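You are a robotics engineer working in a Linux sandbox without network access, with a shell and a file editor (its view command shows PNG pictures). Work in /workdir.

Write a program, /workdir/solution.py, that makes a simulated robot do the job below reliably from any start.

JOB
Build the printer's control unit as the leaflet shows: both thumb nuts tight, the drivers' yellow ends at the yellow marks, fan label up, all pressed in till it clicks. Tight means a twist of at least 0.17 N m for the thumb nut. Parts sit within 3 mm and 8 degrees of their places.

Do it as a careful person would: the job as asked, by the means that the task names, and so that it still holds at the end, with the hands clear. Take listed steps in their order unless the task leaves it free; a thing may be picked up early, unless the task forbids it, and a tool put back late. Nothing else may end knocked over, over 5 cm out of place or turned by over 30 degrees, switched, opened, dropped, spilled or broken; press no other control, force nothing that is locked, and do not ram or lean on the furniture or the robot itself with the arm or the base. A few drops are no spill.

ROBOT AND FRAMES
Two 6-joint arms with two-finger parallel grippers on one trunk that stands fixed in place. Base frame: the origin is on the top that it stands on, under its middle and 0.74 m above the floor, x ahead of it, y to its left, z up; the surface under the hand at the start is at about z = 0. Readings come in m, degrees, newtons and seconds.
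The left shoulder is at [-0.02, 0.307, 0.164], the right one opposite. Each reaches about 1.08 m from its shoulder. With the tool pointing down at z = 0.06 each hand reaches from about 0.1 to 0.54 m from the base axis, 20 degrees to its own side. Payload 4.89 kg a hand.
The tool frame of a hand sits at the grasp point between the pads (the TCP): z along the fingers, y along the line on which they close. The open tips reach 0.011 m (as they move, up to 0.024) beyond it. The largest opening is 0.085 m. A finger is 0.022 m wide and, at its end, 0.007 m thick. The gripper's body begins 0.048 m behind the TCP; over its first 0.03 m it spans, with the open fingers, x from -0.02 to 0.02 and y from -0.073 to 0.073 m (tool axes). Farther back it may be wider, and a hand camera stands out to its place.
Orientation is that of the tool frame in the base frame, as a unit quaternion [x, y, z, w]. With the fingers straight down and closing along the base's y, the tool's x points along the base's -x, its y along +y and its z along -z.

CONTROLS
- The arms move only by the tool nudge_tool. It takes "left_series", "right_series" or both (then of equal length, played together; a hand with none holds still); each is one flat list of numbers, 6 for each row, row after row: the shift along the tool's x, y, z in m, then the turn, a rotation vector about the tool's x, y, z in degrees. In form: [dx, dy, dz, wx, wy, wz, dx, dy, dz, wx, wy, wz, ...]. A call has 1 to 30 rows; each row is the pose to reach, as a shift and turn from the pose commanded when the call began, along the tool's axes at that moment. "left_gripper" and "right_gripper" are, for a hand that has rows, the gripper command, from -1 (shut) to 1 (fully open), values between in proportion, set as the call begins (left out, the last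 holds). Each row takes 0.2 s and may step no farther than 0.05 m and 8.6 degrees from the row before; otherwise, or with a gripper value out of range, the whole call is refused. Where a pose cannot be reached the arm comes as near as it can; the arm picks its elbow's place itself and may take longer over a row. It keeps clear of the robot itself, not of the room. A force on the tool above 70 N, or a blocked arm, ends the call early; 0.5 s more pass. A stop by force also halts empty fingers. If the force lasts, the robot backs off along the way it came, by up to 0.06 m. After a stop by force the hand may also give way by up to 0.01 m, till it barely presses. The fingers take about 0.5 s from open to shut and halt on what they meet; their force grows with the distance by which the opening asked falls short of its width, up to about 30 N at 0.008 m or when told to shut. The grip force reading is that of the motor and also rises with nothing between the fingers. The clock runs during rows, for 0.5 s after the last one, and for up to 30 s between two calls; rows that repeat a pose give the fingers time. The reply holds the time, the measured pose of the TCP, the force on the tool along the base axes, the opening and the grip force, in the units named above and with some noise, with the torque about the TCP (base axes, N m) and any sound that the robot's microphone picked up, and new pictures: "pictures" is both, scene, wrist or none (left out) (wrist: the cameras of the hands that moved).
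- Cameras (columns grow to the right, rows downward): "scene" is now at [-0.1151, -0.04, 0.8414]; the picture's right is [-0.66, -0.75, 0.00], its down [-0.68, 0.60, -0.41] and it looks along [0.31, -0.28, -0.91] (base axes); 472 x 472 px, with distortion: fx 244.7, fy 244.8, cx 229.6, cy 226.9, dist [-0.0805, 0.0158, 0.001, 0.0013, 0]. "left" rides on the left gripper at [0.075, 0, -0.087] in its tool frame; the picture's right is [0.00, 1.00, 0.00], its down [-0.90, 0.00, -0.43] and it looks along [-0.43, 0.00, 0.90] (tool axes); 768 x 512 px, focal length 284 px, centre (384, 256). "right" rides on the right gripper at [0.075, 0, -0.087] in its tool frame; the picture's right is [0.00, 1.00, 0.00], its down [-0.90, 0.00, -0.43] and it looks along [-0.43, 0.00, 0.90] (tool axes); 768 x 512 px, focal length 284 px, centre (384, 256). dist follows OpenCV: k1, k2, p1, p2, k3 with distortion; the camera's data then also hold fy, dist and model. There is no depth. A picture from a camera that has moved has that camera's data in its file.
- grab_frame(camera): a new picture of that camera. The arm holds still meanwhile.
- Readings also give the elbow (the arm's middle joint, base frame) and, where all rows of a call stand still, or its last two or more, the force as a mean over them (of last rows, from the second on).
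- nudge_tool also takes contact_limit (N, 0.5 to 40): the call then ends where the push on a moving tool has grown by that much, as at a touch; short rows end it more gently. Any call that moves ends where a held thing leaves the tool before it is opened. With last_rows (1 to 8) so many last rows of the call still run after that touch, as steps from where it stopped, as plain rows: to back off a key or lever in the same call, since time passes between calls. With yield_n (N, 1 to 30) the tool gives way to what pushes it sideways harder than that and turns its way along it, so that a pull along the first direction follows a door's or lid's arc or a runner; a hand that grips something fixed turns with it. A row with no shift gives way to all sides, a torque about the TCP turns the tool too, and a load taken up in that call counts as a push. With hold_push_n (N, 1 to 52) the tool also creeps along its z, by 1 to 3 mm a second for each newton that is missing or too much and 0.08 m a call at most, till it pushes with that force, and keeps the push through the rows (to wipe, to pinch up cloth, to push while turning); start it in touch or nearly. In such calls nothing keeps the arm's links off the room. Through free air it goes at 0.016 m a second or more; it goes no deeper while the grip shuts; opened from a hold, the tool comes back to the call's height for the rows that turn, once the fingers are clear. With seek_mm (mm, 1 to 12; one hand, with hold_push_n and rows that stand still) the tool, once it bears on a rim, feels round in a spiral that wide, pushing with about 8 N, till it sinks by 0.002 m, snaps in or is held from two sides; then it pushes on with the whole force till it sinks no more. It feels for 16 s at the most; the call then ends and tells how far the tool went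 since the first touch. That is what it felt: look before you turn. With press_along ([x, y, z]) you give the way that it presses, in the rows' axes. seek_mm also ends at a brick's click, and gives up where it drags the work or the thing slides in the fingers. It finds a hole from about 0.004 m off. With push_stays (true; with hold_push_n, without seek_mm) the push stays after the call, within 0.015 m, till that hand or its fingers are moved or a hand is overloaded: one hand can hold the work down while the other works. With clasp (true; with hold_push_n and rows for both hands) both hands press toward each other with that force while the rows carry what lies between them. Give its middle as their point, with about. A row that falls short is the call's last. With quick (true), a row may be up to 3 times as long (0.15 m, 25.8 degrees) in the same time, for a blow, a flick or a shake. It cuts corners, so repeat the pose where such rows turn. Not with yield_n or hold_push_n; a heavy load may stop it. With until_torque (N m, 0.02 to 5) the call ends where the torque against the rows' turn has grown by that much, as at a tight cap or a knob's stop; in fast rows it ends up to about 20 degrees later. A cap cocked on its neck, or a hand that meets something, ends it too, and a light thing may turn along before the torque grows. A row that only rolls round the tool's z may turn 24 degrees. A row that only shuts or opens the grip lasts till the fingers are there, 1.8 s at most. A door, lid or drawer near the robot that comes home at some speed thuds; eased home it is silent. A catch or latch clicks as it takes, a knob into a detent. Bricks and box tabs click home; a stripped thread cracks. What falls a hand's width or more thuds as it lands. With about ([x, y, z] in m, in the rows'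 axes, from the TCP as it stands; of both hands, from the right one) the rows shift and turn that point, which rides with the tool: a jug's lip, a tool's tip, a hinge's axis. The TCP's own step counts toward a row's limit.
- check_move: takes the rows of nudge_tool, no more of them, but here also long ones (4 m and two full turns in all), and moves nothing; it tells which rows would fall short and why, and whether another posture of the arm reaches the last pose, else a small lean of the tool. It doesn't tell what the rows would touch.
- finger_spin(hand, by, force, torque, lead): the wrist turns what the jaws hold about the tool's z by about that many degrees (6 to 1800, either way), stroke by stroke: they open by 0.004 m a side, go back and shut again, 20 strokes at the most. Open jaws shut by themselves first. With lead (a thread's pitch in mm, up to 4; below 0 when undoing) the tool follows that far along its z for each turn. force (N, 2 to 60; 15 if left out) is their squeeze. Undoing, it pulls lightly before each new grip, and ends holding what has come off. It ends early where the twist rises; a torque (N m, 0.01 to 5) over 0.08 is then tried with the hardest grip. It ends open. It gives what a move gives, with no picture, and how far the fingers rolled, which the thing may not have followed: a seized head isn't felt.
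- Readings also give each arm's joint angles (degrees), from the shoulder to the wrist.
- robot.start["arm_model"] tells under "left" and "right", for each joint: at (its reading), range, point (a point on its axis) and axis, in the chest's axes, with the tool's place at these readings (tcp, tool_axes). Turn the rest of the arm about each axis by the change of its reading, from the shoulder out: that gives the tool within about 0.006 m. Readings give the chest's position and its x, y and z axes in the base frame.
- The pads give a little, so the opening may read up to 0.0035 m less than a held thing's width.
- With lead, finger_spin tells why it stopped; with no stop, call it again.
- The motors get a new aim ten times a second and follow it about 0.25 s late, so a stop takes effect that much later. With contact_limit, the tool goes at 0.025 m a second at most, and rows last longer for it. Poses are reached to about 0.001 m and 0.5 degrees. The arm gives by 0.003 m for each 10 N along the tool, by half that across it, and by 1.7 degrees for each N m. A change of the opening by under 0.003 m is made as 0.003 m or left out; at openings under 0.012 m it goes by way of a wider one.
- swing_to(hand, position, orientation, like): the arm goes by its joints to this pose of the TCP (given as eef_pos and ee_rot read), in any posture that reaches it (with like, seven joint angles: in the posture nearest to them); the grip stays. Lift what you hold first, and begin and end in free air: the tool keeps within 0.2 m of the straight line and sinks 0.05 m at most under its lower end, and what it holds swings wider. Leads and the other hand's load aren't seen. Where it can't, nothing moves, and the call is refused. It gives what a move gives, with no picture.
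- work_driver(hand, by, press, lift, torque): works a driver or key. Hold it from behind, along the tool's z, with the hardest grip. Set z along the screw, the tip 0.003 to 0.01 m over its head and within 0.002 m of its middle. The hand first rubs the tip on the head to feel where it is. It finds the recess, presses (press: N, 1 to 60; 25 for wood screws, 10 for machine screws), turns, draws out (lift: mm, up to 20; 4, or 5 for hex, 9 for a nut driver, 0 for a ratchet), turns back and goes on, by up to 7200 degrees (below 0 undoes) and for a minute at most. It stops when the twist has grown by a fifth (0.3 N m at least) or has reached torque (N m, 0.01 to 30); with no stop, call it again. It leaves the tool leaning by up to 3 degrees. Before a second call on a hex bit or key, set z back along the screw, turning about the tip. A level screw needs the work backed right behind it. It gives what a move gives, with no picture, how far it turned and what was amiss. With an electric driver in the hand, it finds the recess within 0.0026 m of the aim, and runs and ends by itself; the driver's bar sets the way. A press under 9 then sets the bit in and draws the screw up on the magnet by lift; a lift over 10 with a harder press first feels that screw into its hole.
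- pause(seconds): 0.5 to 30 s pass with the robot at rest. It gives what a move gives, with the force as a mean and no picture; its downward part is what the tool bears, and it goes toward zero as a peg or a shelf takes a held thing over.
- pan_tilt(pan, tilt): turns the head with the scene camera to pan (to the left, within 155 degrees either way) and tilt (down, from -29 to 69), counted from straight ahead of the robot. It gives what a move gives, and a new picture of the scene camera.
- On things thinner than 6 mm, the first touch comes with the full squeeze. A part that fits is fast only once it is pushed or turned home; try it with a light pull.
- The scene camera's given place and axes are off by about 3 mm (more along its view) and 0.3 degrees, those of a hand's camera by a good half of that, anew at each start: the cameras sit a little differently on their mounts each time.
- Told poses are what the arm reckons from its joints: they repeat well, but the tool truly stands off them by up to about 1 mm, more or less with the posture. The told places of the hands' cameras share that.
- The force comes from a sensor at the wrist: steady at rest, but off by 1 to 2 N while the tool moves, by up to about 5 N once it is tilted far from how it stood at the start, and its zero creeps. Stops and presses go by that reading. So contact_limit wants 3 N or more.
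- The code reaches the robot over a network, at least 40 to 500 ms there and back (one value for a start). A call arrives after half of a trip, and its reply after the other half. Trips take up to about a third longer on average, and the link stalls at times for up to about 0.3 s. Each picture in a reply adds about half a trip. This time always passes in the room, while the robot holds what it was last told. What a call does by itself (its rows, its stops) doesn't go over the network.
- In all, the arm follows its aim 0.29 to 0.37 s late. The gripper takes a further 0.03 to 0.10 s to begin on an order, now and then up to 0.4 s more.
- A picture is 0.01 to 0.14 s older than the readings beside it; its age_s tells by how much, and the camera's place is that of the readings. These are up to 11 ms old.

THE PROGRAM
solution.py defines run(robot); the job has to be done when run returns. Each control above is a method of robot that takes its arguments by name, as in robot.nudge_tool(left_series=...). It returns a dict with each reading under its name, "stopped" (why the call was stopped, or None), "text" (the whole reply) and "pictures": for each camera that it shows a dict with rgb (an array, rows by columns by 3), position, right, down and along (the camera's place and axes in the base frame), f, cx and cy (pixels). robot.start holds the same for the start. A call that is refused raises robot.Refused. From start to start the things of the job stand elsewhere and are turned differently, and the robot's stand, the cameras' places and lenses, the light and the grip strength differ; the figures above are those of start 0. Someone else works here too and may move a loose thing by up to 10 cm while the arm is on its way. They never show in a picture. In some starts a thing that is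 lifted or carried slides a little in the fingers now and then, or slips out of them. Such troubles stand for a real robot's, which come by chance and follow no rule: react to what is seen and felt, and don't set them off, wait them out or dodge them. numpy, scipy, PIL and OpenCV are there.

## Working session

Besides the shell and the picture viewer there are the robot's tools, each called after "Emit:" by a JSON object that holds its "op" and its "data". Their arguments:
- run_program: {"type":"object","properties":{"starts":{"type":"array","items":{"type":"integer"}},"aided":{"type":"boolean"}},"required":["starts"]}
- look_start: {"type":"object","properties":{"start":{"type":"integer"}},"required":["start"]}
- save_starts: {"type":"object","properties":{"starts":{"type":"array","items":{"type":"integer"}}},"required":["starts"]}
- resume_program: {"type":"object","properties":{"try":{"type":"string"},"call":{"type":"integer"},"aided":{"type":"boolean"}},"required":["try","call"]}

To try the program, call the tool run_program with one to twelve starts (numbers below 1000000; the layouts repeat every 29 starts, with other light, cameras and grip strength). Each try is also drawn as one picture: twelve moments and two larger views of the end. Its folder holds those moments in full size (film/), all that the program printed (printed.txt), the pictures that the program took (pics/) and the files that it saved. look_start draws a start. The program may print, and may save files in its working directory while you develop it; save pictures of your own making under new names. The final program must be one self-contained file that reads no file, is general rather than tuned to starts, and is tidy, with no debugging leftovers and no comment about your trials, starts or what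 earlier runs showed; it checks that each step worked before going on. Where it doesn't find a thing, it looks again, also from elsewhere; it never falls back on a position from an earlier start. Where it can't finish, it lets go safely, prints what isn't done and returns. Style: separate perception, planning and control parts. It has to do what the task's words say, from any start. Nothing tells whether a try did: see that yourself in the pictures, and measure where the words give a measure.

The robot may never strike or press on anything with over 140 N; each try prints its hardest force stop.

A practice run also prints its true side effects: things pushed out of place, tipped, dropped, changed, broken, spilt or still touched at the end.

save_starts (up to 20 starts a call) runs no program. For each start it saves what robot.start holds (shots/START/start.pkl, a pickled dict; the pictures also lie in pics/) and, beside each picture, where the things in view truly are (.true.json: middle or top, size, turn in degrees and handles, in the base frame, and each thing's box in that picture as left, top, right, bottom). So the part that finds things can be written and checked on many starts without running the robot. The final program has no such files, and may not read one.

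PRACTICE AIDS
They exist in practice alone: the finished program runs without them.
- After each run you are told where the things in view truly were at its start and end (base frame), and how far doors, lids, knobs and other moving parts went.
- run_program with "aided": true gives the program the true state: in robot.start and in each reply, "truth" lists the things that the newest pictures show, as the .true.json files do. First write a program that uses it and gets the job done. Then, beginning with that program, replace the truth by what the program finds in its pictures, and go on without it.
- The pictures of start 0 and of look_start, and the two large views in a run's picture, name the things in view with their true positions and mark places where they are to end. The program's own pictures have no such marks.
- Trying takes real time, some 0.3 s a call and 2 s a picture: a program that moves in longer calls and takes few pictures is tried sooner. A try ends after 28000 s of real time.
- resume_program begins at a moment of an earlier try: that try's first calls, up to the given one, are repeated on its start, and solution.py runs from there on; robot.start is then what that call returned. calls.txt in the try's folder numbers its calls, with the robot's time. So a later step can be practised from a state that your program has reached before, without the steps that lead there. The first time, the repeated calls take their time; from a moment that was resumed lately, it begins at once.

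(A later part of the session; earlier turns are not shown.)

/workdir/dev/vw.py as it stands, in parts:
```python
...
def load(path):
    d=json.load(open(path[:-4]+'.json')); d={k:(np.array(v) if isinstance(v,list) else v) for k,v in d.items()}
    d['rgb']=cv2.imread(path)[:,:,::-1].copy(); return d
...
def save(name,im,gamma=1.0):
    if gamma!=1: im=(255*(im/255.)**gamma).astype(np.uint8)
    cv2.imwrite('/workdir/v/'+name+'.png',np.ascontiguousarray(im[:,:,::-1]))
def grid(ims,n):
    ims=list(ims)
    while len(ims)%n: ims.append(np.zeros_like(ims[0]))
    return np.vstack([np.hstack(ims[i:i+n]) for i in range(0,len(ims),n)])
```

```bash
cd /workdir; ls; ls src dev runs; cat src/10_geometry.py; cat src/30_fit.py
```

```text
dev
pics
runs
shots
solution.py
src
start0
v
dev:
base.py
board.pkl
board2.pkl
chassis.pkl
kin_test.py
models0.py
off.py
t1.py
t2.py
t3.py
t4.py
t5.py
vw.py
x1.py
x2.py
x3.py
x4.py

runs:
002_start1
004_start1
005_start1
006_start1
006_start3
006_start5
007_start0
007_start1

src:
10_geometry.py
30_fit.py
import itertools
from collections import namedtuple

import cv2
import numpy as np
from scipy import ndimage
from scipy.spatial.transform import Rotation

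MM = 1e-3
DEG = np.pi / 180
UP = np.array([0.0, 0.0, 1.0])


# =============================================================================
# Geometry: poses are 4 x 4 matrices, lengths are metres, angles radians
# =============================================================================

def unit(v):
    return np.asarray(v, float) / np.linalg.norm(v)


def pose(position=(0, 0, 0), rotation=None):
    out = np.eye(4)
    out[:3, 3] = position
    if rotation is not None:
        out[:3, :3] = rotation
    return out


def turn(axis, angle):
    """Rotation about the x (0), y (1) or z (2) axis."""
    out, i, j = np.eye(3), (axis + 1) % 3, (axis + 2) % 3
    out[i, i] = out[j, j] = np.cos(angle)
    out[j, i] = np.sin(angle)
    out[i, j] = -out[j, i]
    return out


def flat_pose(x, y, z, yaw):
    return pose((x, y, z), turn(2, yaw))


def yaw_of(frame):
    return np.arctan2(frame[1, 0], frame[0, 0])


def wrap(angle):
    return (angle + np.pi) % (2 * np.pi) - np.pi


def inverse(frame):
    return pose(-frame[:3, :3].T @ frame[:3, 3], frame[:3, :3].T)


def apply(frame, points):
    return np.asarray(points) @ frame[:3, :3].T + frame[:3, 3]


def shifted(frame, offset):
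    return pose(frame[:3, 3] + offset, frame[:3, :3])


def axes_from(z, y):
    z = unit(z)
    y = unit(y - z * np.dot(y, z))
    return np.column_stack([np.cross(y, z), y, z])


def angle_between(a, b):
    return np.arccos(np.clip((np.trace(a[:3, :3].T @ b[:3, :3]) - 1) / 2, -1, 1))


def distance(a, b):
    return np.linalg.norm(a[:3, 3] - b[:3, 3])


def twisted(frame, twist, centre):
    """The frame shifted by twist[:3] and turned by twist[3:] about a point."""
    rotation = Rotation.from_rotvec(twist[3:]).as_matrix()
    return pose(centre - rotation @ centre + twist[:3], rotation) @ frame


Piece = namedtuple('Piece', 'material outline z0 z1')


def block(material, x, y, width, depth, z0, z1):
    """An upright box; all measures in mm."""
    corners = np.array([(-1, -1), (1, -1), (1, 1), (-1, 1)]) * (width / 2, depth / 2)
    return [Piece(material, (corners + (x, y)) * MM, z0 * MM, z1 * MM)]


def rod(material, x, y, radius, z0, z1, sides=12):
    """An upright round or hexagonal rod; all measures in mm."""
    angles = np.arange(sides) * 2 * np.pi / sides
    corners = radius * np.column_stack([np.cos(angles), np.sin(angles)])
    return [Piece(material, (corners + (x, y)) * MM, z0 * MM, z1 * MM)]


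def socket(material, x, y, width, depth, z0, z1, wall):
    """Four walls round an opening; all measures in mm."""
    pieces = block(material + ' floor', x, y, width - 2 * wall, depth - 2 * wall, z0, z0 + 0.3)
    for side in (-1, 1):
        pieces += block(material, x + side * (width - wall) / 2, y, wall, depth, z0, z1)
        pieces += block(material, x, y + side * (depth - wall) / 2, width - 2 * wall, wall, z0, z1)
    return pieces


class Shape:
    """Upright prisms. Faces of one material that look the same way share a shade."""

    def __init__(self, pieces):
        self.pieces = pieces
        vertices, normals, self.faces, self.shade_of, shades = [], [], [], [], {}
        for piece in pieces:
            n, first = len(piece.outline), len(vertices)
            vertices += [(x, y, z) for z in (piece.z0, piece.z1) for x, y in piece.outline]
            faces = [(range(n, 2 * n), UP)]
            if piece.z1 - piece.z0 > 0.35 * MM:
                faces.append((range(n), -UP))
                for i in range(n):
                    j = (i + 1) % n
                    dx, dy = piece.outline[j] - piece.outline[i]
                    faces.append(((i, j, n + j, n + i), unit((dy, -dx, 0))))
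            for corners, normal in faces:
                key = piece.material, tuple(np.round(normal * 2.2).astype(int))
                self.shade_of.append(shades.setdefault(key, len(shades) + 1))
                self.faces.append(first + np.array(corners))
                normals.append(normal)
        self.vertices, self.normals = np.array(vertices), np.array(normals)
        self.anchors = self.vertices[[face[0] for face in self.faces]]
        self.materials = [None] + [material.split()[0] for material, _ in shades]
        self.low, self.high = self.vertices.min(0), self.vertices.max(0)
        self.centre = (self.low + self.high) / 2
        self.radius = np.linalg.norm(self.high - self.low) / 2


# =============================================================================
# Perception: pictures, drawing shapes into them and fitting their poses
# =============================================================================

class Picture:
    """A pinhole picture with the pose of its camera (x right, y down, z along)."""

    def __init__(self, rgb, eye, focal, centre, usable=None):
        self.rgb, self.eye, self.focal, self.centre = rgb, eye, focal, np.asarray(centre, float)
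        self.usable = np.ones(rgb.shape[:2], bool) if usable is None else usable
        self.size = np.array(rgb.shape[1::-1])

    @classmethod
    def from_reply(cls, data):
        rgb, focal, centre = np.asarray(data['rgb']), data['f'], (data['cx'], data['cy'])
        usable = None
        if data.get('dist') is not None:
            lens = np.array([[focal, 0, centre[0]], [0, data.get('fy', focal), centre[1]], [0, 0, 1]])
            ideal = np.array([[focal, 0, centre[0]], [0, focal, centre[1]], [0, 0, 1]])
            u, v = cv2.initUndistortRectifyMap(lens, np.asarray(data['dist'], float), None, ideal,
                                               rgb.shape[1::-1], cv2.CV_32FC1)
            usable = (u >= 0) & (v >= 0) & (u <= rgb.shape[1] - 1) & (v <= rgb.shape[0] - 1)
            rgb = cv2.remap(rgb, u, v, cv2.INTER_CUBIC, borderMode=cv2.BORDER_REPLICATE)
        eye = pose(data['position'], axes_from(data['along'], np.asarray(data['down'], float)))
        return cls(rgb.astype(np.float32) / 255, eye, focal, np.array(centre) - 0.5, usable)

    def reduced(self, factor):
        if factor == 1:
            return self
        size = self.size // factor
        cut = np.s_[:size[1] * factor, :size[0] * factor]
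        rgb = cv2.resize(self.rgb[cut], size, interpolation=cv2.INTER_AREA)
        usable = cv2.resize(self.usable[cut].astype(np.float32), size, interpolation=cv2.INTER_AREA)
        return Picture(rgb, self.eye, self.focal / factor, (self.centre + 0.5) / factor - 0.5, usable > 0.99)

    def project(self, points):
        local = apply(inverse(self.eye), points)
        return self.centre + self.focal * local[..., :2] / np.maximum(local[..., 2:], 5 * MM)

    def rays(self, pixels):
        local = (np.asarray(pixels) - self.centre) / self.focal
        return np.concatenate([local, np.ones_like(local[..., :1])], -1) @ self.eye[:3, :3].T

    def on_level(self, pixels, z):
        """The points at height z that these pixels show."""
        rays = self.rays(pixels)
        return self.eye[:3, 3] + rays * (z - self.eye[2, 3]) / np.minimum(rays[..., 2:], -1e-3)

    def shows(self, points):
        pixels = np.round(self.project(points)).astype(int)
        inside = np.all((pixels >= 0) & (pixels < self.size), -1)
        pixels = np.clip(pixels, 0, self.size - 1)
        return inside & self.usable[pixels[..., 1], pixels[..., 0]]

    def window(self, shape, frame, margin, clip=True):
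        """Left, top, right and bottom of the pixels round a shape."""
        pixels = self.project(apply(frame, shape.vertices))
        low = np.floor(pixels.min(0)).astype(int) - margin
        high = np.ceil(pixels.max(0)).astype(int) + margin + 1
        if clip:
            low, high = np.clip(low, 0, self.size), np.clip(high, 0, self.size)
        return (*low, *high)

    def draw(self, shape, frame, window, fine=1):
        """Shade numbers and inverse depths of a shape, with fine x fine samples a pixel."""
        left, top, right, bottom = window
        size = np.array([right - left, bottom - top]) * fine
        shades, nearness = np.zeros(size[::-1], np.uint8), np.zeros(size[::-1], np.float32)
        local = inverse(self.eye) @ frame
        points, normals = apply(local, shape.vertices), shape.normals @ local[:3, :3].T
        offsets = np.sum(normals * apply(local, shape.anchors), 1)
        focal, centre = self.focal * fine, (self.centre - (left, top) + 0.5) * fine - 0.5
        near = 1 / np.maximum(points[:, 2], 5 * MM)
        pixels = centre + focal * points[:, :2] * near[:, None]
        columns = ((np.arange(size[0]) - centre[0]) / focal).astype(np.float32)
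        rows = ((np.arange(size[1]) - centre[1]) / focal).astype(np.float32)[:, None]
        for index in np.flatnonzero(offsets < -1e-4):
            face = shape.faces[index]
            corners = pixels[face]
            u0, v0 = np.maximum(corners.min(0), 0).astype(int)
            u1, v1 = np.minimum(corners.max(0) + 2, size).astype(int)
            if u1 <= u0 or v1 <= v0:
                continue
            inside = np.zeros((v1 - v0, u1 - u0), np.uint8)
            cv2.fillConvexPoly(inside, np.round((corners - (u0, v0)) * 16).astype(np.int32), 1, shift=4)
            a, b, c = (normals[index] / offsets[index]).tolist()
            plane = np.minimum(a * columns[u0:u1] + (b * rows[v0:v1] + c), float(near[face].max()))
            front = (plane > nearness[v0:v1, u0:u1]) & (inside > 0)
            nearness[v0:v1, u0:u1][front] = plane[front]
            shades[v0:v1, u0:u1][front] = shape.shade_of[index]
        return shades, nearness


def blur(image, sigma):
    return cv2.GaussianBlur(image, (0, 0), sigma, borderType=cv2.BORDER_REPLICATE)


def local_mean(image, weight, sigma):
    return blur(image * weight[..., None], sigma) / (blur(weight, sigma)[..., None] + 1e-12)


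class Overlay:
    """A shape drawn over a picture, each shade in the colour that the picture has there."""
    FINE, SOFTNESS, DETAIL = 3, 1.05, 3.0

    def __init__(self, picture, shape, frame):
        self.picture, self.shape = picture, shape
        self.window = left, top, right, bottom = picture.window(shape, frame, 9)
        self.empty = min(right - left, bottom - top) < 12
        if self.empty:
            return
        self.seen = blur(picture.rgb[top:bottom, left:right], 0.6)
        self.usable = picture.usable[top:bottom, left:right].astype(np.float32)
        fine, nearness = picture.draw(shape, frame, self.window, self.FINE)
        middle = np.s_[self.FINE // 2::self.FINE, self.FINE // 2::self.FINE]
        self.shades = fine[middle]
        self.nearness = cv2.dilate(np.ascontiguousarray(nearness[middle]), np.ones((5, 5)))
        self.active = (self.nearness > 0) & (self.usable > 0)
        self.empty = self.active.sum() < 30
        if self.empty:
            return
        outside = self.usable * (self.nearness == 0)
        self.ground = local_mean(self.seen, outside + np.float32(1e-4) * self.usable, 2.5)
        self.colours = np.zeros((len(shape.materials), 3), np.float32)
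        self.colours += self._shade_means(self.seen)
        for _ in range(2):
            self.colours = np.clip(self.colours + self._shade_means(self.seen - self.paint(fine)), 0, 1)
        self.painted = self.paint(fine)
        self.residual = self.detail(self.seen - self.painted)[self.active]

    def _shade_means(self, image):
        shades, weight, count = self.shades.ravel(), self.usable.ravel(), len(self.colours)
        sums = [np.bincount(shades, image[..., i].ravel() * weight, count) for i in range(3)]
        area = np.bincount(shades, weight, count)
        fallback = image[self.active].mean(0)
        return ((np.column_stack(sums) + 0.01 * fallback) / (area[:, None] + 0.01)).astype(np.float32)

    def paint(self, fine):
        table = np.zeros((256, 4), np.float32)
        table[1:len(self.colours), :3], table[0, 3] = self.colours[1:], 1
        layers = cv2.resize(np.take(table, fine, 0), self.seen.shape[1::-1], interpolation=cv2.INTER_AREA)
        layers = blur(layers, self.SOFTNESS)
        return layers[..., :3] + layers[..., 3:] * self.ground

    def detail(self, image):
        return image - local_mean(image, self.usable + np.float32(1e-4), self.DETAIL)

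    def likeness(self):
        """How well the drawn edges match those in the picture, from -1 to 1."""
        if self.empty:
            return 0.0
        seen, painted = self.detail(self.seen)[self.active], self.detail(self.painted)[self.active]
        return float(np.sum(seen * painted) / np.sqrt(np.sum(seen ** 2) * np.sum(painted ** 2) + 1e-12))

    def slopes(self, twists, centre):
        """How the drawing changes under each of these twists of the shape."""
        rows, columns = np.nonzero(self.active)
        pixels = np.column_stack([columns + self.window[0], rows + self.window[1]])
        points = self.picture.eye[:3, 3] + self.picture.rays(pixels) / self.nearness[self.active][:, None]
        along_u = cv2.Sobel(self.painted, -1, 1, 0, ksize=1, scale=0.5)[self.active]
        along_v = cv2.Sobel(self.painted, -1, 0, 1, ksize=1, scale=0.5)[self.active]
        change, out = np.zeros_like(self.seen), []
        for twist in twists:
            moved = points + 1e-5 * (twist[:3] + np.cross(twist[3:], points - centre))
            flow = (self.picture.project(moved) - pixels) / 1e-5
            change[self.active] = -along_u * flow[:, :1] - along_v * flow[:, 1:]
            out.append(self.detail(change)[self.active].ravel())
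        return np.column_stack(out).astype(float)

    def weights(self):
        size = np.sum(self.residual ** 2, 1)
        scale = max(2.5 * np.mean(size), 1e-5)
        return np.repeat(1 / (scale + size), 3)


def freedoms(rotation, shifts, turns):
    """Twists along and about three axes, each as large as is to be expected (mm, degrees)."""
    twists = np.zeros((6, 6))
    twists[:3, :3] = (rotation * shifts).T * MM
    twists[3:, 3:] = (rotation * turns).T * DEG
    return twists[np.any(twists, 1)]


ON_TABLE = freedoms(np.eye(3), (8, 8, 0), (0, 0, 12))
ON_SUPPORT = freedoms(np.eye(3), (8, 8, 1), (0, 0, 12))


def fit_pose(shape, pictures, guess, twists, reductions=(2, 1), rounds=6):
    """Move a shape along the given twists till its edges lie on those in the pictures.

    Returns the pose and its likeness.
    """
    centre, amounts, frame, overlays = apply(guess, shape.centre), np.zeros(len(twists)), guess, []
    for factor in reductions:
        views = [picture.reduced(factor) for picture in pictures]
        for _ in range(rounds):
            overlays = [Overlay(view, shape, frame) for view in views]
            normal, pull, sweep = np.eye(len(twists)), -amounts, 0.0
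            for overlay in overlays:
                if not overlay.empty:
                    slopes = overlay.slopes(twists, centre)
                    weighted = slopes.T * overlay.weights() / 4
                    normal, pull = normal + weighted @ slopes, pull + weighted @ overlay.residual.ravel()
            step = 1.3 * np.linalg.solve(normal, pull)
            amounts = amounts + step
            before, frame = frame, twisted(guess, amounts @ twists, centre)
            for view in views:
                moves = view.project(apply(frame, shape.vertices)) - view.project(apply(before, shape.vertices))
                sweep = max(sweep, np.abs(moves).max())
            if sweep < 0.08:
                break
    return frame, float(np.mean([overlay.likeness() for overlay in overlays]))
```

```bash
cd /workdir; cat dev/base.py; cat dev/models0.py; cat dev/off.py; cat dev/vw.py; ls runs/007_start1/pics
```

```text
import numpy as np, cv2, pickle, time
from scipy.spatial.transform import Rotation as Rot, Slerp
def unit(v):
    v=np.asarray(v,float); return v/np.linalg.norm(v)
def frame(z,y):
    z=unit(z); y=np.asarray(y,float); y=unit(y-z*(y@z)); return np.column_stack([np.cross(y,z),y,z])
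CAMP=np.array([0.075,0,-0.087])
CAMR=np.column_stack([[0,1,0],unit([-0.9036,0,-0.4284]),unit([-0.4284,0,0.9036])])
class Guard:
    def __init__(s,r,calls=150,wall=420): s.r=r; s.left=calls; s.t0=time.time(); s.wall=wall; s.start=r.start; s.Refused=r.Refused
    def __getattr__(s,n):
        def f(**k):
            s.left-=1
            if s.left<0 or time.time()-s.t0>s.wall: raise RuntimeError('guard')
            t=time.time(); o=getattr(s.r,n)(**k); print('   ',n,'wall %.2f'%(time.time()-t),'clock',o.get('clock'),list(o.get('pictures',{}))); return o
        return f
class Bot:
    def __init__(s,robot):
        s.r=Guard(robot); s.last=robot.start; s.n=0
    def pose(s,h):
        return np.array(s.last[h+'_eef_pos'],float),Rot.from_quat(s.last[h+'_ee_rot']).as_matrix()
    def rows(s,h,p,R,step=0.045,ang=8.0):
        p0,R0=s.pose(h)
        d=R0.T@(np.asarray(p)-p0); w=Rot.from_matrix(R0.T@R).as_rotvec(degrees=True)
        n=int(max(1,np.ceil(np.linalg.norm(d)/step),np.ceil(np.linalg.norm(w)/ang)))
        return [np.r_[d,w]*(i+1)/n for i in range(n)]
    def move(s,h,p,R,grip=None,step=0.045,ang=8.0,**kw):
        rows=s.rows(h,p,R,step,ang)
        while len(rows)>30:
            s.last=s.r.nudge_tool(**{h+'_series':[float(x) for x in np.ravel(rows[:25])]})
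            rows=s.rows(h,p,R,step,ang)
        a={h+'_series':[float(x) for x in np.ravel(rows)]}
        if grip is not None: a[h+'_gripper']=float(grip)
        a.update(kw)
        s.last=s.r.nudge_tool(**a)
        q,Q=s.pose(h)
        print('move',h,np.round(p,4),'err',np.round(q-p,4),round(np.degrees(Rot.from_matrix(Q.T@R).magnitude()),2),s.last['stopped'],s.last[h+'_joint angles'],'t',s.last['clock'])
        return s.last
    def cam_pose(s,eye,target,right):
        a=unit(np.asarray(target)-eye); r=np.asarray(right,float); r=unit(r-a*(a@r))
        C=np.column_stack([r,np.cross(a,r),a]); R=C@CAMR.T
        return np.asarray(eye)-R@CAMP,R
    def snap(s,h):
        o=s.r.grab_frame(camera=h); return o
def rx(a):
    c,s=np.cos(a),np.sin(a); return np.array([[1,0,0],[0,c,-s],[0,s,c]])
def ry(a):
    c,s=np.cos(a),np.sin(a); return np.array([[c,0,s],[0,1,0],[-s,0,c]])
def rz(a):
    c,s=np.cos(a),np.sin(a); return np.array([[c,-s,0],[s,c,0],[0,0,1]])
SIDE={'right':1,'left':-1}
LIM=np.radians([[-170,170],[-95,112],[2,164],[-66,273],[-170,170],[-175,175]])
def T0(s): return np.array([[-1,0,0],[0,0,s],[0,s,0.]])
def fk(h,q):
    s=SIDE[h]; B=rz(s*q[0]); ph=q[1]+q[2]-q[3]
    W=np.array([0.06,-s*0.42,0.164])+B@(np.array([0.425*np.sin(q[1])+0.392*np.sin(q[1]+q[2])+0.1*np.cos(ph),s*0.134,0.425*np.cos(q[1])+0.392*np.cos(q[1]+q[2])-0.1*np.sin(ph)]))
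    R=B@ry(ph)@rx(-s*q[4])@ry(q[5])@T0(s)
    return W+0.242*R[:,2],R
def ik(h,p,R,w=1):
    s=SIDE[h]; W=np.asarray(p)-0.242*R[:,2]-[0.06,-s*0.42,0.164]
    r2=W[0]**2+W[1]**2-0.134**2
    if r2<0: return None
    r=np.sqrt(r2); a=np.arctan2(W[1],W[0])-np.arctan2(s*0.134,r); a=(a+np.pi)%(2*np.pi)-np.pi
    B=rz(a); z=B.T@R[:,2]; q5=w*np.arccos(np.clip(s*z[1],-1,1)); ph=np.arctan2(-z[0]*w,-z[2]*w)
    x=r-0.1*np.cos(ph); y=W[2]+0.1*np.sin(ph); c=(x*x+y*y-0.425**2-0.392**2)/(2*0.425*0.392)
    if abs(c)>1: return None
    q3=np.arccos(c); q2=np.arctan2(x,y)-np.arctan2(0.392*np.sin(q3),0.425+0.392*c)
    q4=(q2+q3-ph-LIM[3,0]+0.15)%(2*np.pi)+LIM[3,0]-0.15
    M=(B@ry(ph)@rx(-s*q5)).T@R@T0(s).T
    q=np.array([s*a,q2,q3,q4,q5,np.arctan2(M[0,2],M[0,0])])
    return q if np.all(q>=LIM[:,0]) and np.all(q<=LIM[:,1]) else None
def down(yaw):
    return rz(np.radians(yaw))@np.diag([-1.,1,-1])
def joints(b,h): return np.radians(np.delete(b.last[h+'_joint angles'],2))
def jmove(b,h,p,R,grip=None,w=1,**kw):
    q1=ik(h,p,R,w)
    if q1 is None or abs(q1[5])>np.radians(172):
        print('no ik',h,p); return None
    for _ in range(4):
        q0=joints(b,h); p0,R0=b.pose(h)
        n=1
        while n<200:
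            P=[fk(h,q0+(q1-q0)*i/n) for i in range(n+1)]
            if all(np.linalg.norm(u[0]-v[0])<0.045 and Rot.from_matrix(u[1].T@v[1]).magnitude()<np.radians(7.8) for u,v in zip(P,P[1:])): break
            n+=1
        rows=[np.r_[R0.T@(u[0]-p0),Rot.from_matrix(R0.T@u[1]).as_rotvec(degrees=True)] for u in P[1:]]
        if n>20:
            b.last=b.r.nudge_tool(**{h+'_series':[float(x) for x in np.ravel(rows[:20])]})
            if b.last['stopped']: print('STOP',b.last['stopped']); return None
            continue
        a={h+'_series':[float(x) for x in np.ravel(rows+rows[-1:])]}
        if grip is not None: a[h+'_gripper']=float(grip)
        a.update(kw); b.last=b.r.nudge_tool(**a); break
    q,Q=b.pose(h)
    print('jmove',h,np.round(p,4),'err',np.round(q-p,4),round(np.degrees(Rot.from_matrix(Q.T@R).magnitude()),2),b.last['stopped'],b.last[h+'_joint angles'],'t',b.last['clock'])
    return b.last
def board_m(p):
    g=lambda k,v:p.setdefault(k,v)
    t=g('t',2.0); P=block('pcb',0,0,170,100,0,t)
    for x,y in [(-g('hx',78.),g('hy0',15.)),(-p['hx'],-g('hy',43.)),(p['hx'],p['hy']),(p['hx'],-p['hy'])]:
        P+=rod('gold',x,y,g('ringr',5.6),t,t+.05,16)+rod('hole',x,y,g('holer',2.7),t,t+.1,12)
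    for i in range(5):
        x=g('dx',-5.)+(i-2)*g('dp',29.5)
        P+=block('yellow',x+g('ymx',0.),g('ymy',15.3),g('ymw',12.),g('ymd',5.),t,t+.05)
        for s in(-1,1): P+=socket('black',x+s*g('ds',6.35),g('dy',31.),g('sw',4.6),g('dl',23.),t,g('sh',10.5),g('wall',0.9))
    for s in(-1,1):
        P+=socket('black',g('rx',-53.)+s*g('rs',6.7),g('ry',-2.),p['sw'],g('rl',15.),t,p['sh'],p['wall'])
        P+=socket('black',g('ax',51.5)+s*g('as',10.),g('ay',-2.),p['sw'],g('al',23.),t,p['sh'],p['wall'])
    for i in range(3): P+=socket('green',g('tx',-17.)+(i-1)*g('tp',29.),g('ty',-35.),g('tw',20.),g('td',14.),t,g('th',9.),g('twall',1.5))
    for m,x in(('red',g('f0',39.)),('blue',g('f1',62.))):
        P+=block(m,x,g('ffy',-34.),g('ffw',17.),g('ffd',28.),t,t+.05)+socket('black',x,g('fy',-34.),g('fw',5.6),g('fl',20.),t,g('fh',11.),p['wall'])
    P+=block('steel',g('kx',1.5),g('ky',-2.),g('kw',34.),g('kd',16.),t,g('kb',5.))
    for i in range(8): P+=block('steel',p['kx']+(i-3.5)*(p['kw']-g('kf',1.8))/7,p['ky'],p['kf'],p['kd'],p['kb'],g('kh',28.))
    return P
def chassis_m(p):
    g=lambda k,v:p.setdefault(k,v)
    t=g('t',3.); P=block('plate',0,0,304,146,0,t); bx=g('bx',-52.)
    for x,y,l in[(-78,15,0),(-78,-43,1),(78,43,1),(78,-43,0)]:
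        P+=rod('brass',bx+x,y+g('by',0.),g('sr',4.6),t,g('sh',11.),12)+rod('steel',bx+x,y+p['by'],g('pr',2.3),p['sh'],g('ph1',26.) if l else g('ph0',18.),8)
    for s in(-1,1): P+=socket('orange',g('ox',-52.),s*g('oy',62.),g('ow',48.),g('od',9.),t,g('oh',11.),g('owall',1.5))
    P+=block('steel',g('px',108.),g('py',3.),g('pw',72.),g('pd',112.),t,g('pz',40.))
    P+=block('label',g('lx',108.),g('ly',-25.),g('lw',60.),g('ld',42.),p['pz'],p['pz']+.05)
    P+=block('black',g('kx',108.),g('ky',-59.),g('kw',56.),g('kd',12.),t,g('kh',16.))
    return P
def pinrow(x,n,z1,w=0.9): return sum((block('gold',x,(i-(n-1)/2)*2.54,w,w,0,z1) for i in range(n)),[])
def driver_m(p):
    g=lambda k,v:p.setdefault(k,v)
    P=[]
    for s in(-1,1): P+=pinrow(s*6.35,8,g('pin',6.),g('pw',1.))+block('black',s*6.35,0,2.5,20.4,p['pin'],g('z1',8.5))
    P+=block('purple',0,0,g('w',15.2),g('d',20.6),p['z1'],g('z2',10.1))
    P+=block('blue',0,g('hy',2.5),g('hw',12.),g('hd',13.),p['z2'],g('h',24.))
    P+=block('yellow',0,g('yy',-7.),g('yw',8.),g('yd',4.5),p['z2'],g('yh',14.))
    return P
def relay_m(p):
    g=lambda k,v:p.setdefault(k,v)
    P=[]
    for s in(-1,1): P+=pinrow(s*g('px',6.7),4,g('pin',6.),g('pw',1.))+block('black',s*p['px'],0,2.5,g('hl',10.2),p['pin'],g('z1',8.5))
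    return P+block('white',0,0,g('w',20.),g('d',16.),p['z1'],g('h',24.))
def radio_m(p):
    g=lambda k,v:p.setdefault(k,v)
    P=[]
    for s in(-1,1): P+=pinrow(s*g('px',10.),8,g('pin',6.),g('pw',1.))+block('black',s*p['px'],0,2.5,g('hl',20.4),p['pin'],g('z1',8.5))
    P+=block('black',0,0,g('w',24.),g('d',22.),p['z1'],g('z2',10.1))+block('steel',0,g('cy',0.),g('cw',17.),g('cd',16.),p['z2'],g('z3',20.))
    return P+rod('gold',0,0,g('nr',3.),p['z3'],g('z4',23.5),6)+rod('black',0,0,g('ar',4.5),p['z4'],g('h',37.5))
def fuse_m(p):
    g=lambda k,v:p.setdefault(k,v)
    P=block('red',0,0,g('w',5.),g('d',19.),g('z1',6.5),g('h',19.))
    for s in(-1,1): P+=block('steel',0,s*g('by',4.7),g('bt',0.8),g('bw',5.2),0,p['z1'])
    return P
def terminal_m(p):
    g=lambda k,v:p.setdefault(k,v)
    P=block('green',0,0,g('w',19.),g('d',13.),g('z1',7.),g('h',20.5))+block('green',0,g('py',0.),g('pw',15.5),g('pd',9.),g('z0',0.),p['z1'])
    for s in(-1,1): P+=block('copper',s*g('cx',4.6),g('cy',4.5),g('cw',4.),g('cd',2.),p['h'],g('ch',21.2))+rod('hole',s*p['cx'],g('sy',-1.),g('sr',2.),p['h'],p['h']+.05,8)
    return P
def nut_m(p):
    g=lambda k,v:p.setdefault(k,v)
    return rod('brass',0,0,g('r',11.9),g('z1',6.),g('h',18.),24)+rod('brass',0,0,g('r0',7.),0,p['z1'])+rod('hole',0,0,g('rh',2.8),p['h'],p['h']+.05)
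def fan_m(p):
    g=lambda k,v:p.setdefault(k,v)
    h=g('h',15.); P=block('black',0,0,g('w',50.),p['w'],0,h)+rod('hole',0,0,g('R',22.),h,h+.05,24)+rod('label',0,0,g('r',9.8),h,h+.2,24)
    P+=block('black',0,0,2*p['R'],g('sp',2.6),h,h+.1)+block('black',0,0,p['sp'],2*p['R'],h,h+.1)
    for a in(-1,1):
        for b in(-1,1): P+=rod('hole',a*g('hp',20.),b*p['hp'],g('hr',2.6),h,h+.05)
    return P
def bridge_m(p):
    g=lambda k,v:p.setdefault(k,v)
    P=block('orange',0,0,g('w',52.),g('l',128.),g('z2',51.),g('z3',55.))+rod('hole',0,0,g('hr',14.),p['z3'],p['z3']+.05,16)
    for s in(-1,1):
        P+=block('orange',0,s*g('ly',62.),g('lw',52.),g('lt',4.),g('z1',7.),p['z2'])+block('orange',0,s*p['ly'],g('tw',43.),p['lt'],0,p['z1'])
        P+=block('orange',s*(p['w']-g('ft',3.))/2,0,p['ft'],2*p['ly']-p['lt'],g('fz',43.),p['z2'])
        for u in(-1,1): P+=rod('orange',s*g('pp',20.),u*p['pp'],g('pr',2.2),p['z3'],g('h',64.),8)
    return P
def pads_m(p):
    g=lambda k,v:p.setdefault(k,v)
    # frame: x tool x, y = -tool z, z = tool y
    w=g('w',11.); tip=g('tip',11.); c=g('c',2.5); back=g('back',-26.5); a=g('a',42.6); t=g('t',7.)
    o=np.array([(-w,back),(w,back),(w,tip-c),(w-c*.3,tip-c*.3),(w-c,tip),(-w+c,tip),(-w+c*.3,tip-c*.3),(-w,tip-c)]); o[:,0]+=g('x0',0.); o=(o*(1,-1))[::-1]*MM
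    P=[]
    for s,n in((-1,'left'),(1,'right')):
        for m,(u,v) in(('pad',(a,a+g('t0',1.3))),('finger',(a+p['t0'],a+t))):
            lo,hi=sorted((s*u,s*v)); P.append(Piece(m+' '+n,o,lo*MM,hi*MM))
    return P
import sys,json,glob,time
sys.path.insert(0,'/workdir/dev')
import vw
for f in ['src/10_geometry.py','src/30_fit.py','dev/models0.py']: exec(open('/workdir/'+f).read())
np.set_printoptions(precision=3,suppress=True,linewidth=160)
FM=np.ones((512,768),np.uint8)
for poly in [[(272,292),(292,292),(292,345),(258,420),(280,480),(310,436),(384,436),(384,512),(0,512),(0,480),(95,375),(180,362),(240,308)]]:
    cv2.fillPoly(FM,[np.array(poly)],0); cv2.fillPoly(FM,[np.array([(767-x,y) for x,y in poly])],0)
def pic(path,cal=None,mask=True):
    p=Picture.from_reply(vw.load(path))
    if mask and 'scene' not in path: p.usable=FM>0
    if cal is not None: p.eye=p.eye@cal
    return p
def calm(v): return pose(v[:3]*MM,Rotation.from_rotvec(v[3:]*DEG).as_matrix())
def dimfit(fn,p,pics,frame,keys,cal=None,rest=None,iters=8,free=(0,1,5),scale=1,calfree=False):
    """joint fit of dims, pose and camera offset by finite differences"""
    cal=np.zeros(6) if cal is None else cal.copy(); fn(p); tw=np.zeros(6); centre=frame[:3,3].copy()
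    eyes=[q.eye.copy() for q in pics]
    names=[('d',k) for k in keys]+[('p',i) for i in free]+([('c',i) for i in range(6)] if calfree else [])
    def state(name=None,d=0):
        pp=dict(p); t=tw.copy(); c=cal.copy()
        if name:
            if name[0]=='d': pp[name[1]]+=d
            elif name[0]=='p': t[name[1]]+=d
            else: c[name[1]]+=d
        sh=Shape(fn(pp)); fr=twisted(frame,t*[MM,MM,MM,DEG,DEG,DEG],centre)
        return sh,fr,calm(c)
    for it in range(iters):
        sh,fr,C=state(); H=np.zeros((len(names),)*2); g=np.zeros(len(names)); lk=[]
        hs=[(0.3 if n[0]=='d' or n[1]<3 else (0.12 if n[0]=='c' else min(1.5,0.3e-3/sh.radius/DEG)))*scale for n in names]
        st=[(state(n,h),state(n,-h)) for n,h in zip(names,hs)]
        for q,e in zip(pics,eyes):
            q.eye=e@C; v=q.reduced(scale); o=Overlay(v,sh,fr)
            if o.empty: continue
            lk.append(o.likeness()); J=[]
            for (a,b),h in zip(st,hs):
                ims=[]
                for s_,f_,c_ in(a,b):
                    v.eye=e@c_; ims.append(o.paint(v.draw(s_,f_,o.window,3)[0]))
                J.append(o.detail((ims[0]-ims[1])/np.float32(2*h))[o.active].ravel())
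            J=np.column_stack(J).astype(float); W=J.T*o.weights()/4; H+=W@J; g+=W@o.residual.ravel()
        pr=np.array([1/0.7**2 if n[0]=='d' else (1/0.17**2 if n[0]=='c' and n[1]>2 else 0.1) for n in names])
        g-=np.array([pr[i]*cal[n[1]] if n[0]=='c' else 0 for i,n in enumerate(names)])
        d=np.linalg.solve(H+np.diag(pr),g)*1.3
        for n,x in zip(names,d):
            if n[0]=='d': p[n[1]]+=x
            elif n[0]=='p': tw[n[1]]+=x
            else: cal[n[1]]+=x
    sh,fr,C=state()
    for q,e in zip(pics,eyes): q.eye=e
    print('like',np.array(lk),'last step',np.abs(d).max().round(2),'cal',cal,'pos',fr[:3,3]*1000,'tw',tw)
    if keys: print({k:round(float(p[k]),2) for k in keys})
    return fr,cal
def sbs(pics,sh,fr,size=300):
    out=[]
    for q in pics:
        o=Overlay(q,sh,fr)
        if o.empty: continue
        s=size/max(o.seen.shape[:2]); t=[]
        for im in(o.seen,o.painted):
            c=np.zeros((size,size,3),np.uint8); r=cv2.resize((np.clip(im,0,1)**.75*255).astype(np.uint8),None,fx=s,fy=s,interpolation=cv2.INTER_CUBIC)[:size,:size]; c[:r.shape[0],:r.shape[1]]=r; t.append(c)
        out.append(np.vstack(t))
    return out
import cv2,numpy as np,json,sys,glob
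def load(path):
    d=json.load(open(path[:-4]+'.json')); d={k:(np.array(v) if isinstance(v,list) else v) for k,v in d.items()}
    d['rgb']=cv2.imread(path)[:,:,::-1].copy(); return d
def proj(c,P):
    P=np.asarray(P,float)-c['position']; z=P@c['along']
    return np.stack([c['cx']+c['f']*(P@c['right'])/z,c['cy']+c['f']*(P@c['down'])/z],-1)
def crop(c,P,half,scale):
    u,v=proj(c,P); 
    M=np.array([[scale,0,-(u-half)*scale],[0,scale,-(v-half)*scale]])
    return cv2.warpAffine(c['rgb'],M,(int(2*half*scale),)*2,flags=cv2.INTER_CUBIC)
def ortho(c,centre,yaw,w,h,res,z):
    a=np.radians(yaw); ex=np.array([np.cos(a),np.sin(a),0]); ey=np.array([-np.sin(a),np.cos(a),0])
    X,Y=np.meshgrid(np.arange(-w/2,w/2,res),np.arange(h/2,-h/2,-res))
    P=np.array([centre[0],centre[1],z])+X[...,None]*ex+Y[...,None]*ey
    uv=proj(c,P).astype(np.float32)
    return cv2.remap(c['rgb'],uv[...,0],uv[...,1],cv2.INTER_CUBIC)
def save(name,im,gamma=1.0):
    if gamma!=1: im=(255*(im/255.)**gamma).astype(np.uint8)
    cv2.imwrite('/workdir/v/'+name+'.png',np.ascontiguousarray(im[:,:,::-1]))
def grid(ims,n):
    ims=list(ims)
    while len(ims)%n: ims.append(np.zeros_like(ims[0]))
    return np.vstack([np.hstack(ims[i:i+n]) for i in range(0,len(ims),n)])
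000_left.json
000_left.png
000_right.json
000_right.png
000_scene.json
000_scene.png
002_left.json
002_left.png
003_left.json
003_left.png
004_left.json
004_left.png
016_left.json
016_left.png
019_left.json
019_left.png
021_left.json
021_left.png
023_left.json
023_left.png
026_left.json
026_left.png
028_left.json
028_left.png
038_left.json
038_left.png
039_left.json
039_left.png
041_left.json
041_left.png
042_left.json
042_left.png
043_left.json
043_left.png
044_left.json
044_left.png
046_left.json
046_left.png
052_right.json
052_right.png
052_scene.json
052_scene.png
054_right.json
054_right.png
057_right.json
057_right.png
```

```bash
cd /workdir; cat dev/x4.py; python -c "
import sys; sys.path.insert(0,'dev'); import vw,cv2,numpy as np
P='runs/007_start1/pics/'
a=[cv2.resize(vw.load(P+n+'.png')['rgb'],None,fx=.5,fy=.5,interpolation=cv2.INTER_AREA) for n in ['038_left','039_left','041_left','042_left','043_left','044_left','046_left','052_right','054_right']]
vw.save('a',vw.grid(a,3))
vw.save('b',np.vstack([vw.load(P+n+'.png')['rgb'] for n in ['052_right','057_right']]))
"
```

```text
def run(robot):
    b=Bot(robot); b.r.left=700; b.r.wall=400
    import sys; sys.stdout=open('log.txt','w')
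    T=robot.start['truth']
    ch=[t for t in T if t['name']=='controller chassis'][0]['centre']
    def T44(o,h):
        M=np.eye(4); M[:3,:3]=Rot.from_quat(o[h+'_ee_rot']).as_matrix(); M[:3,3]=o[h+'_eef_pos']; return M
    if abs(ch[1]+0.082)<0.003:
        h='left'
        jmove(b,h,[0.33,0.13,0.2],down(0))
        A=T44(b.last,h)
        def rel(name,rows,**k):
            nonlocal A
            o=b.r.nudge_tool(left_series=[float(x) for x in np.ravel(rows)],**k); b.last=o
            D=np.eye(4); D[:3,3]=rows[-1][:3]; D[:3,:3]=Rot.from_rotvec(rows[-1][3:],degrees=True).as_matrix(); A=A@D
            E=np.linalg.inv(A)@T44(o,h)
            s=''
            if o['pictures']:
                c=o['pictures'][h]; s=(np.linalg.inv(T44(o,h))@np.r_[c['position'],1])[:3].round(4)
            print('R',name,(E[:3,3]*1000).round(1),Rot.from_matrix(E[:3,:3]).as_rotvec(degrees=True).round(2),o['clock'],o['stopped'],s,o['left_finger_gap'],o['left_ft_force'])
        z=[0]*6
        for i in range(3): rel('still',[z],pictures='wrist')
        for i in range(3): rel('x.5',[[0.0005,0,0,0,0,0]])
        for i in range(3): rel('y-.3',[[0,-0.0003,0,0,0,0]])
        for i in range(3): rel('rot',[[0,0,0,0.3,0,0]])
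        for d in ([0.04,0,0],[-0.04,0,0],[0,0.04,0],[0,-0.04,0],[0,0,0.04],[0,0,-0.04]):
            rel('big%s'%d,[d+[0,0,0]],pictures='wrist'); rel('still',[z])
        rel('slowz',[[0,0,0.002*i,0,0,0] for i in range(1,6)])
        rel('contactz',[[0,0,0.01,0,0,0]],contact_limit=4)
        rel('quick',[[0,0.1*i,-0.02*i,0,0,20*i] for i in range(1,4)],quick=True); rel('still',[z])
        rel('quick',[[0,0,0,0,0,-20*i] for i in range(1,4)],quick=True); rel('still',[z])
        for g in (0,-0.4,-0.6,-0.65,-0.8,-1,1): rel('grip%s'%g,[z],left_gripper=g,pictures='wrist')
        print(b.last['text'])
        t=b.last['clock']; b.last=b.r.swing_to(hand='left',position=[0.33,0.0,0.2],orientation=list(Rot.from_matrix(down(90)).as_quat())); print('swing',b.last['clock']-t,b.last['text'])
        jmove(b,'left',[0.33,-0.05,0.2],down(180-45),grip=-0.5)
        jmove(b,'left',[0.33,-0.05,0.2],down(0),grip=-0.5)
        for tgt,eye,right in [([0.33,-0.05,0.29],[0.30,-0.27,0.30],[1,0,0])]:
            p,R=b.cam_pose(np.array(eye),tgt,right)
            jmove(b,'right',[0.4,-0.35,0.33],down(0))
            jmove(b,'right',p-[0,0.03,0],R,pictures='both') or jmove(b,'right',*b.cam_pose(np.array(eye),tgt,[-1,0,0]),pictures='both')
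        jmove(b,'left',[0.33,-0.03,0.2],down(90),grip=-0.5); b.snap('right')
        jmove(b,'left',[0.33,-0.03,0.2],down(90),grip=1); b.snap('right')
    else:
        h='right'
        jmove(b,'left',[0.35,0.45,0.3],down(0))
        jmove(b,h,[0.42,-0.45,0.2],down(0))
        rng=np.random.default_rng(int(ch[0]*1000)); res=[]
        q0=joints(b,h); p0,R0=b.pose(h)
        while len(res)<400:
            a=rng.uniform(-2.2,2.2); r=rng.uniform(0.1,0.36)
            p=np.array([0.06+r*np.cos(a),-0.42+r*np.sin(a),rng.uniform(0.01,0.12)])
            if rng.random()<0.25: p=np.array([rng.uniform(0,0.15),rng.uniform(-0.2,0.1),rng.uniform(0.01,0.2)])
            R=down(rng.uniform(-180,180))@ry(np.radians(rng.choice([0,0,0,-30,30,60,-60])))
            q=ik(h,p,R)
            if q is None: continue
            Q=[q0+(q-q0)*i/30 for i in range(1,31)]; P=[fk(h,x) for x in Q]
            rows=[np.r_[R0.T@(u[0]-p0),Rot.from_matrix(R0.T@u[1]).as_rotvec(degrees=True)] for u in P]
            try: o=b.r.check_move(right_series=[float(x) for x in np.ravel(rows)])['text']
            except robot.Refused as e: o='refused '+str(e)
            res.append((Q,o))
        pickle.dump(res,open('oracle.pkl','wb'))
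```

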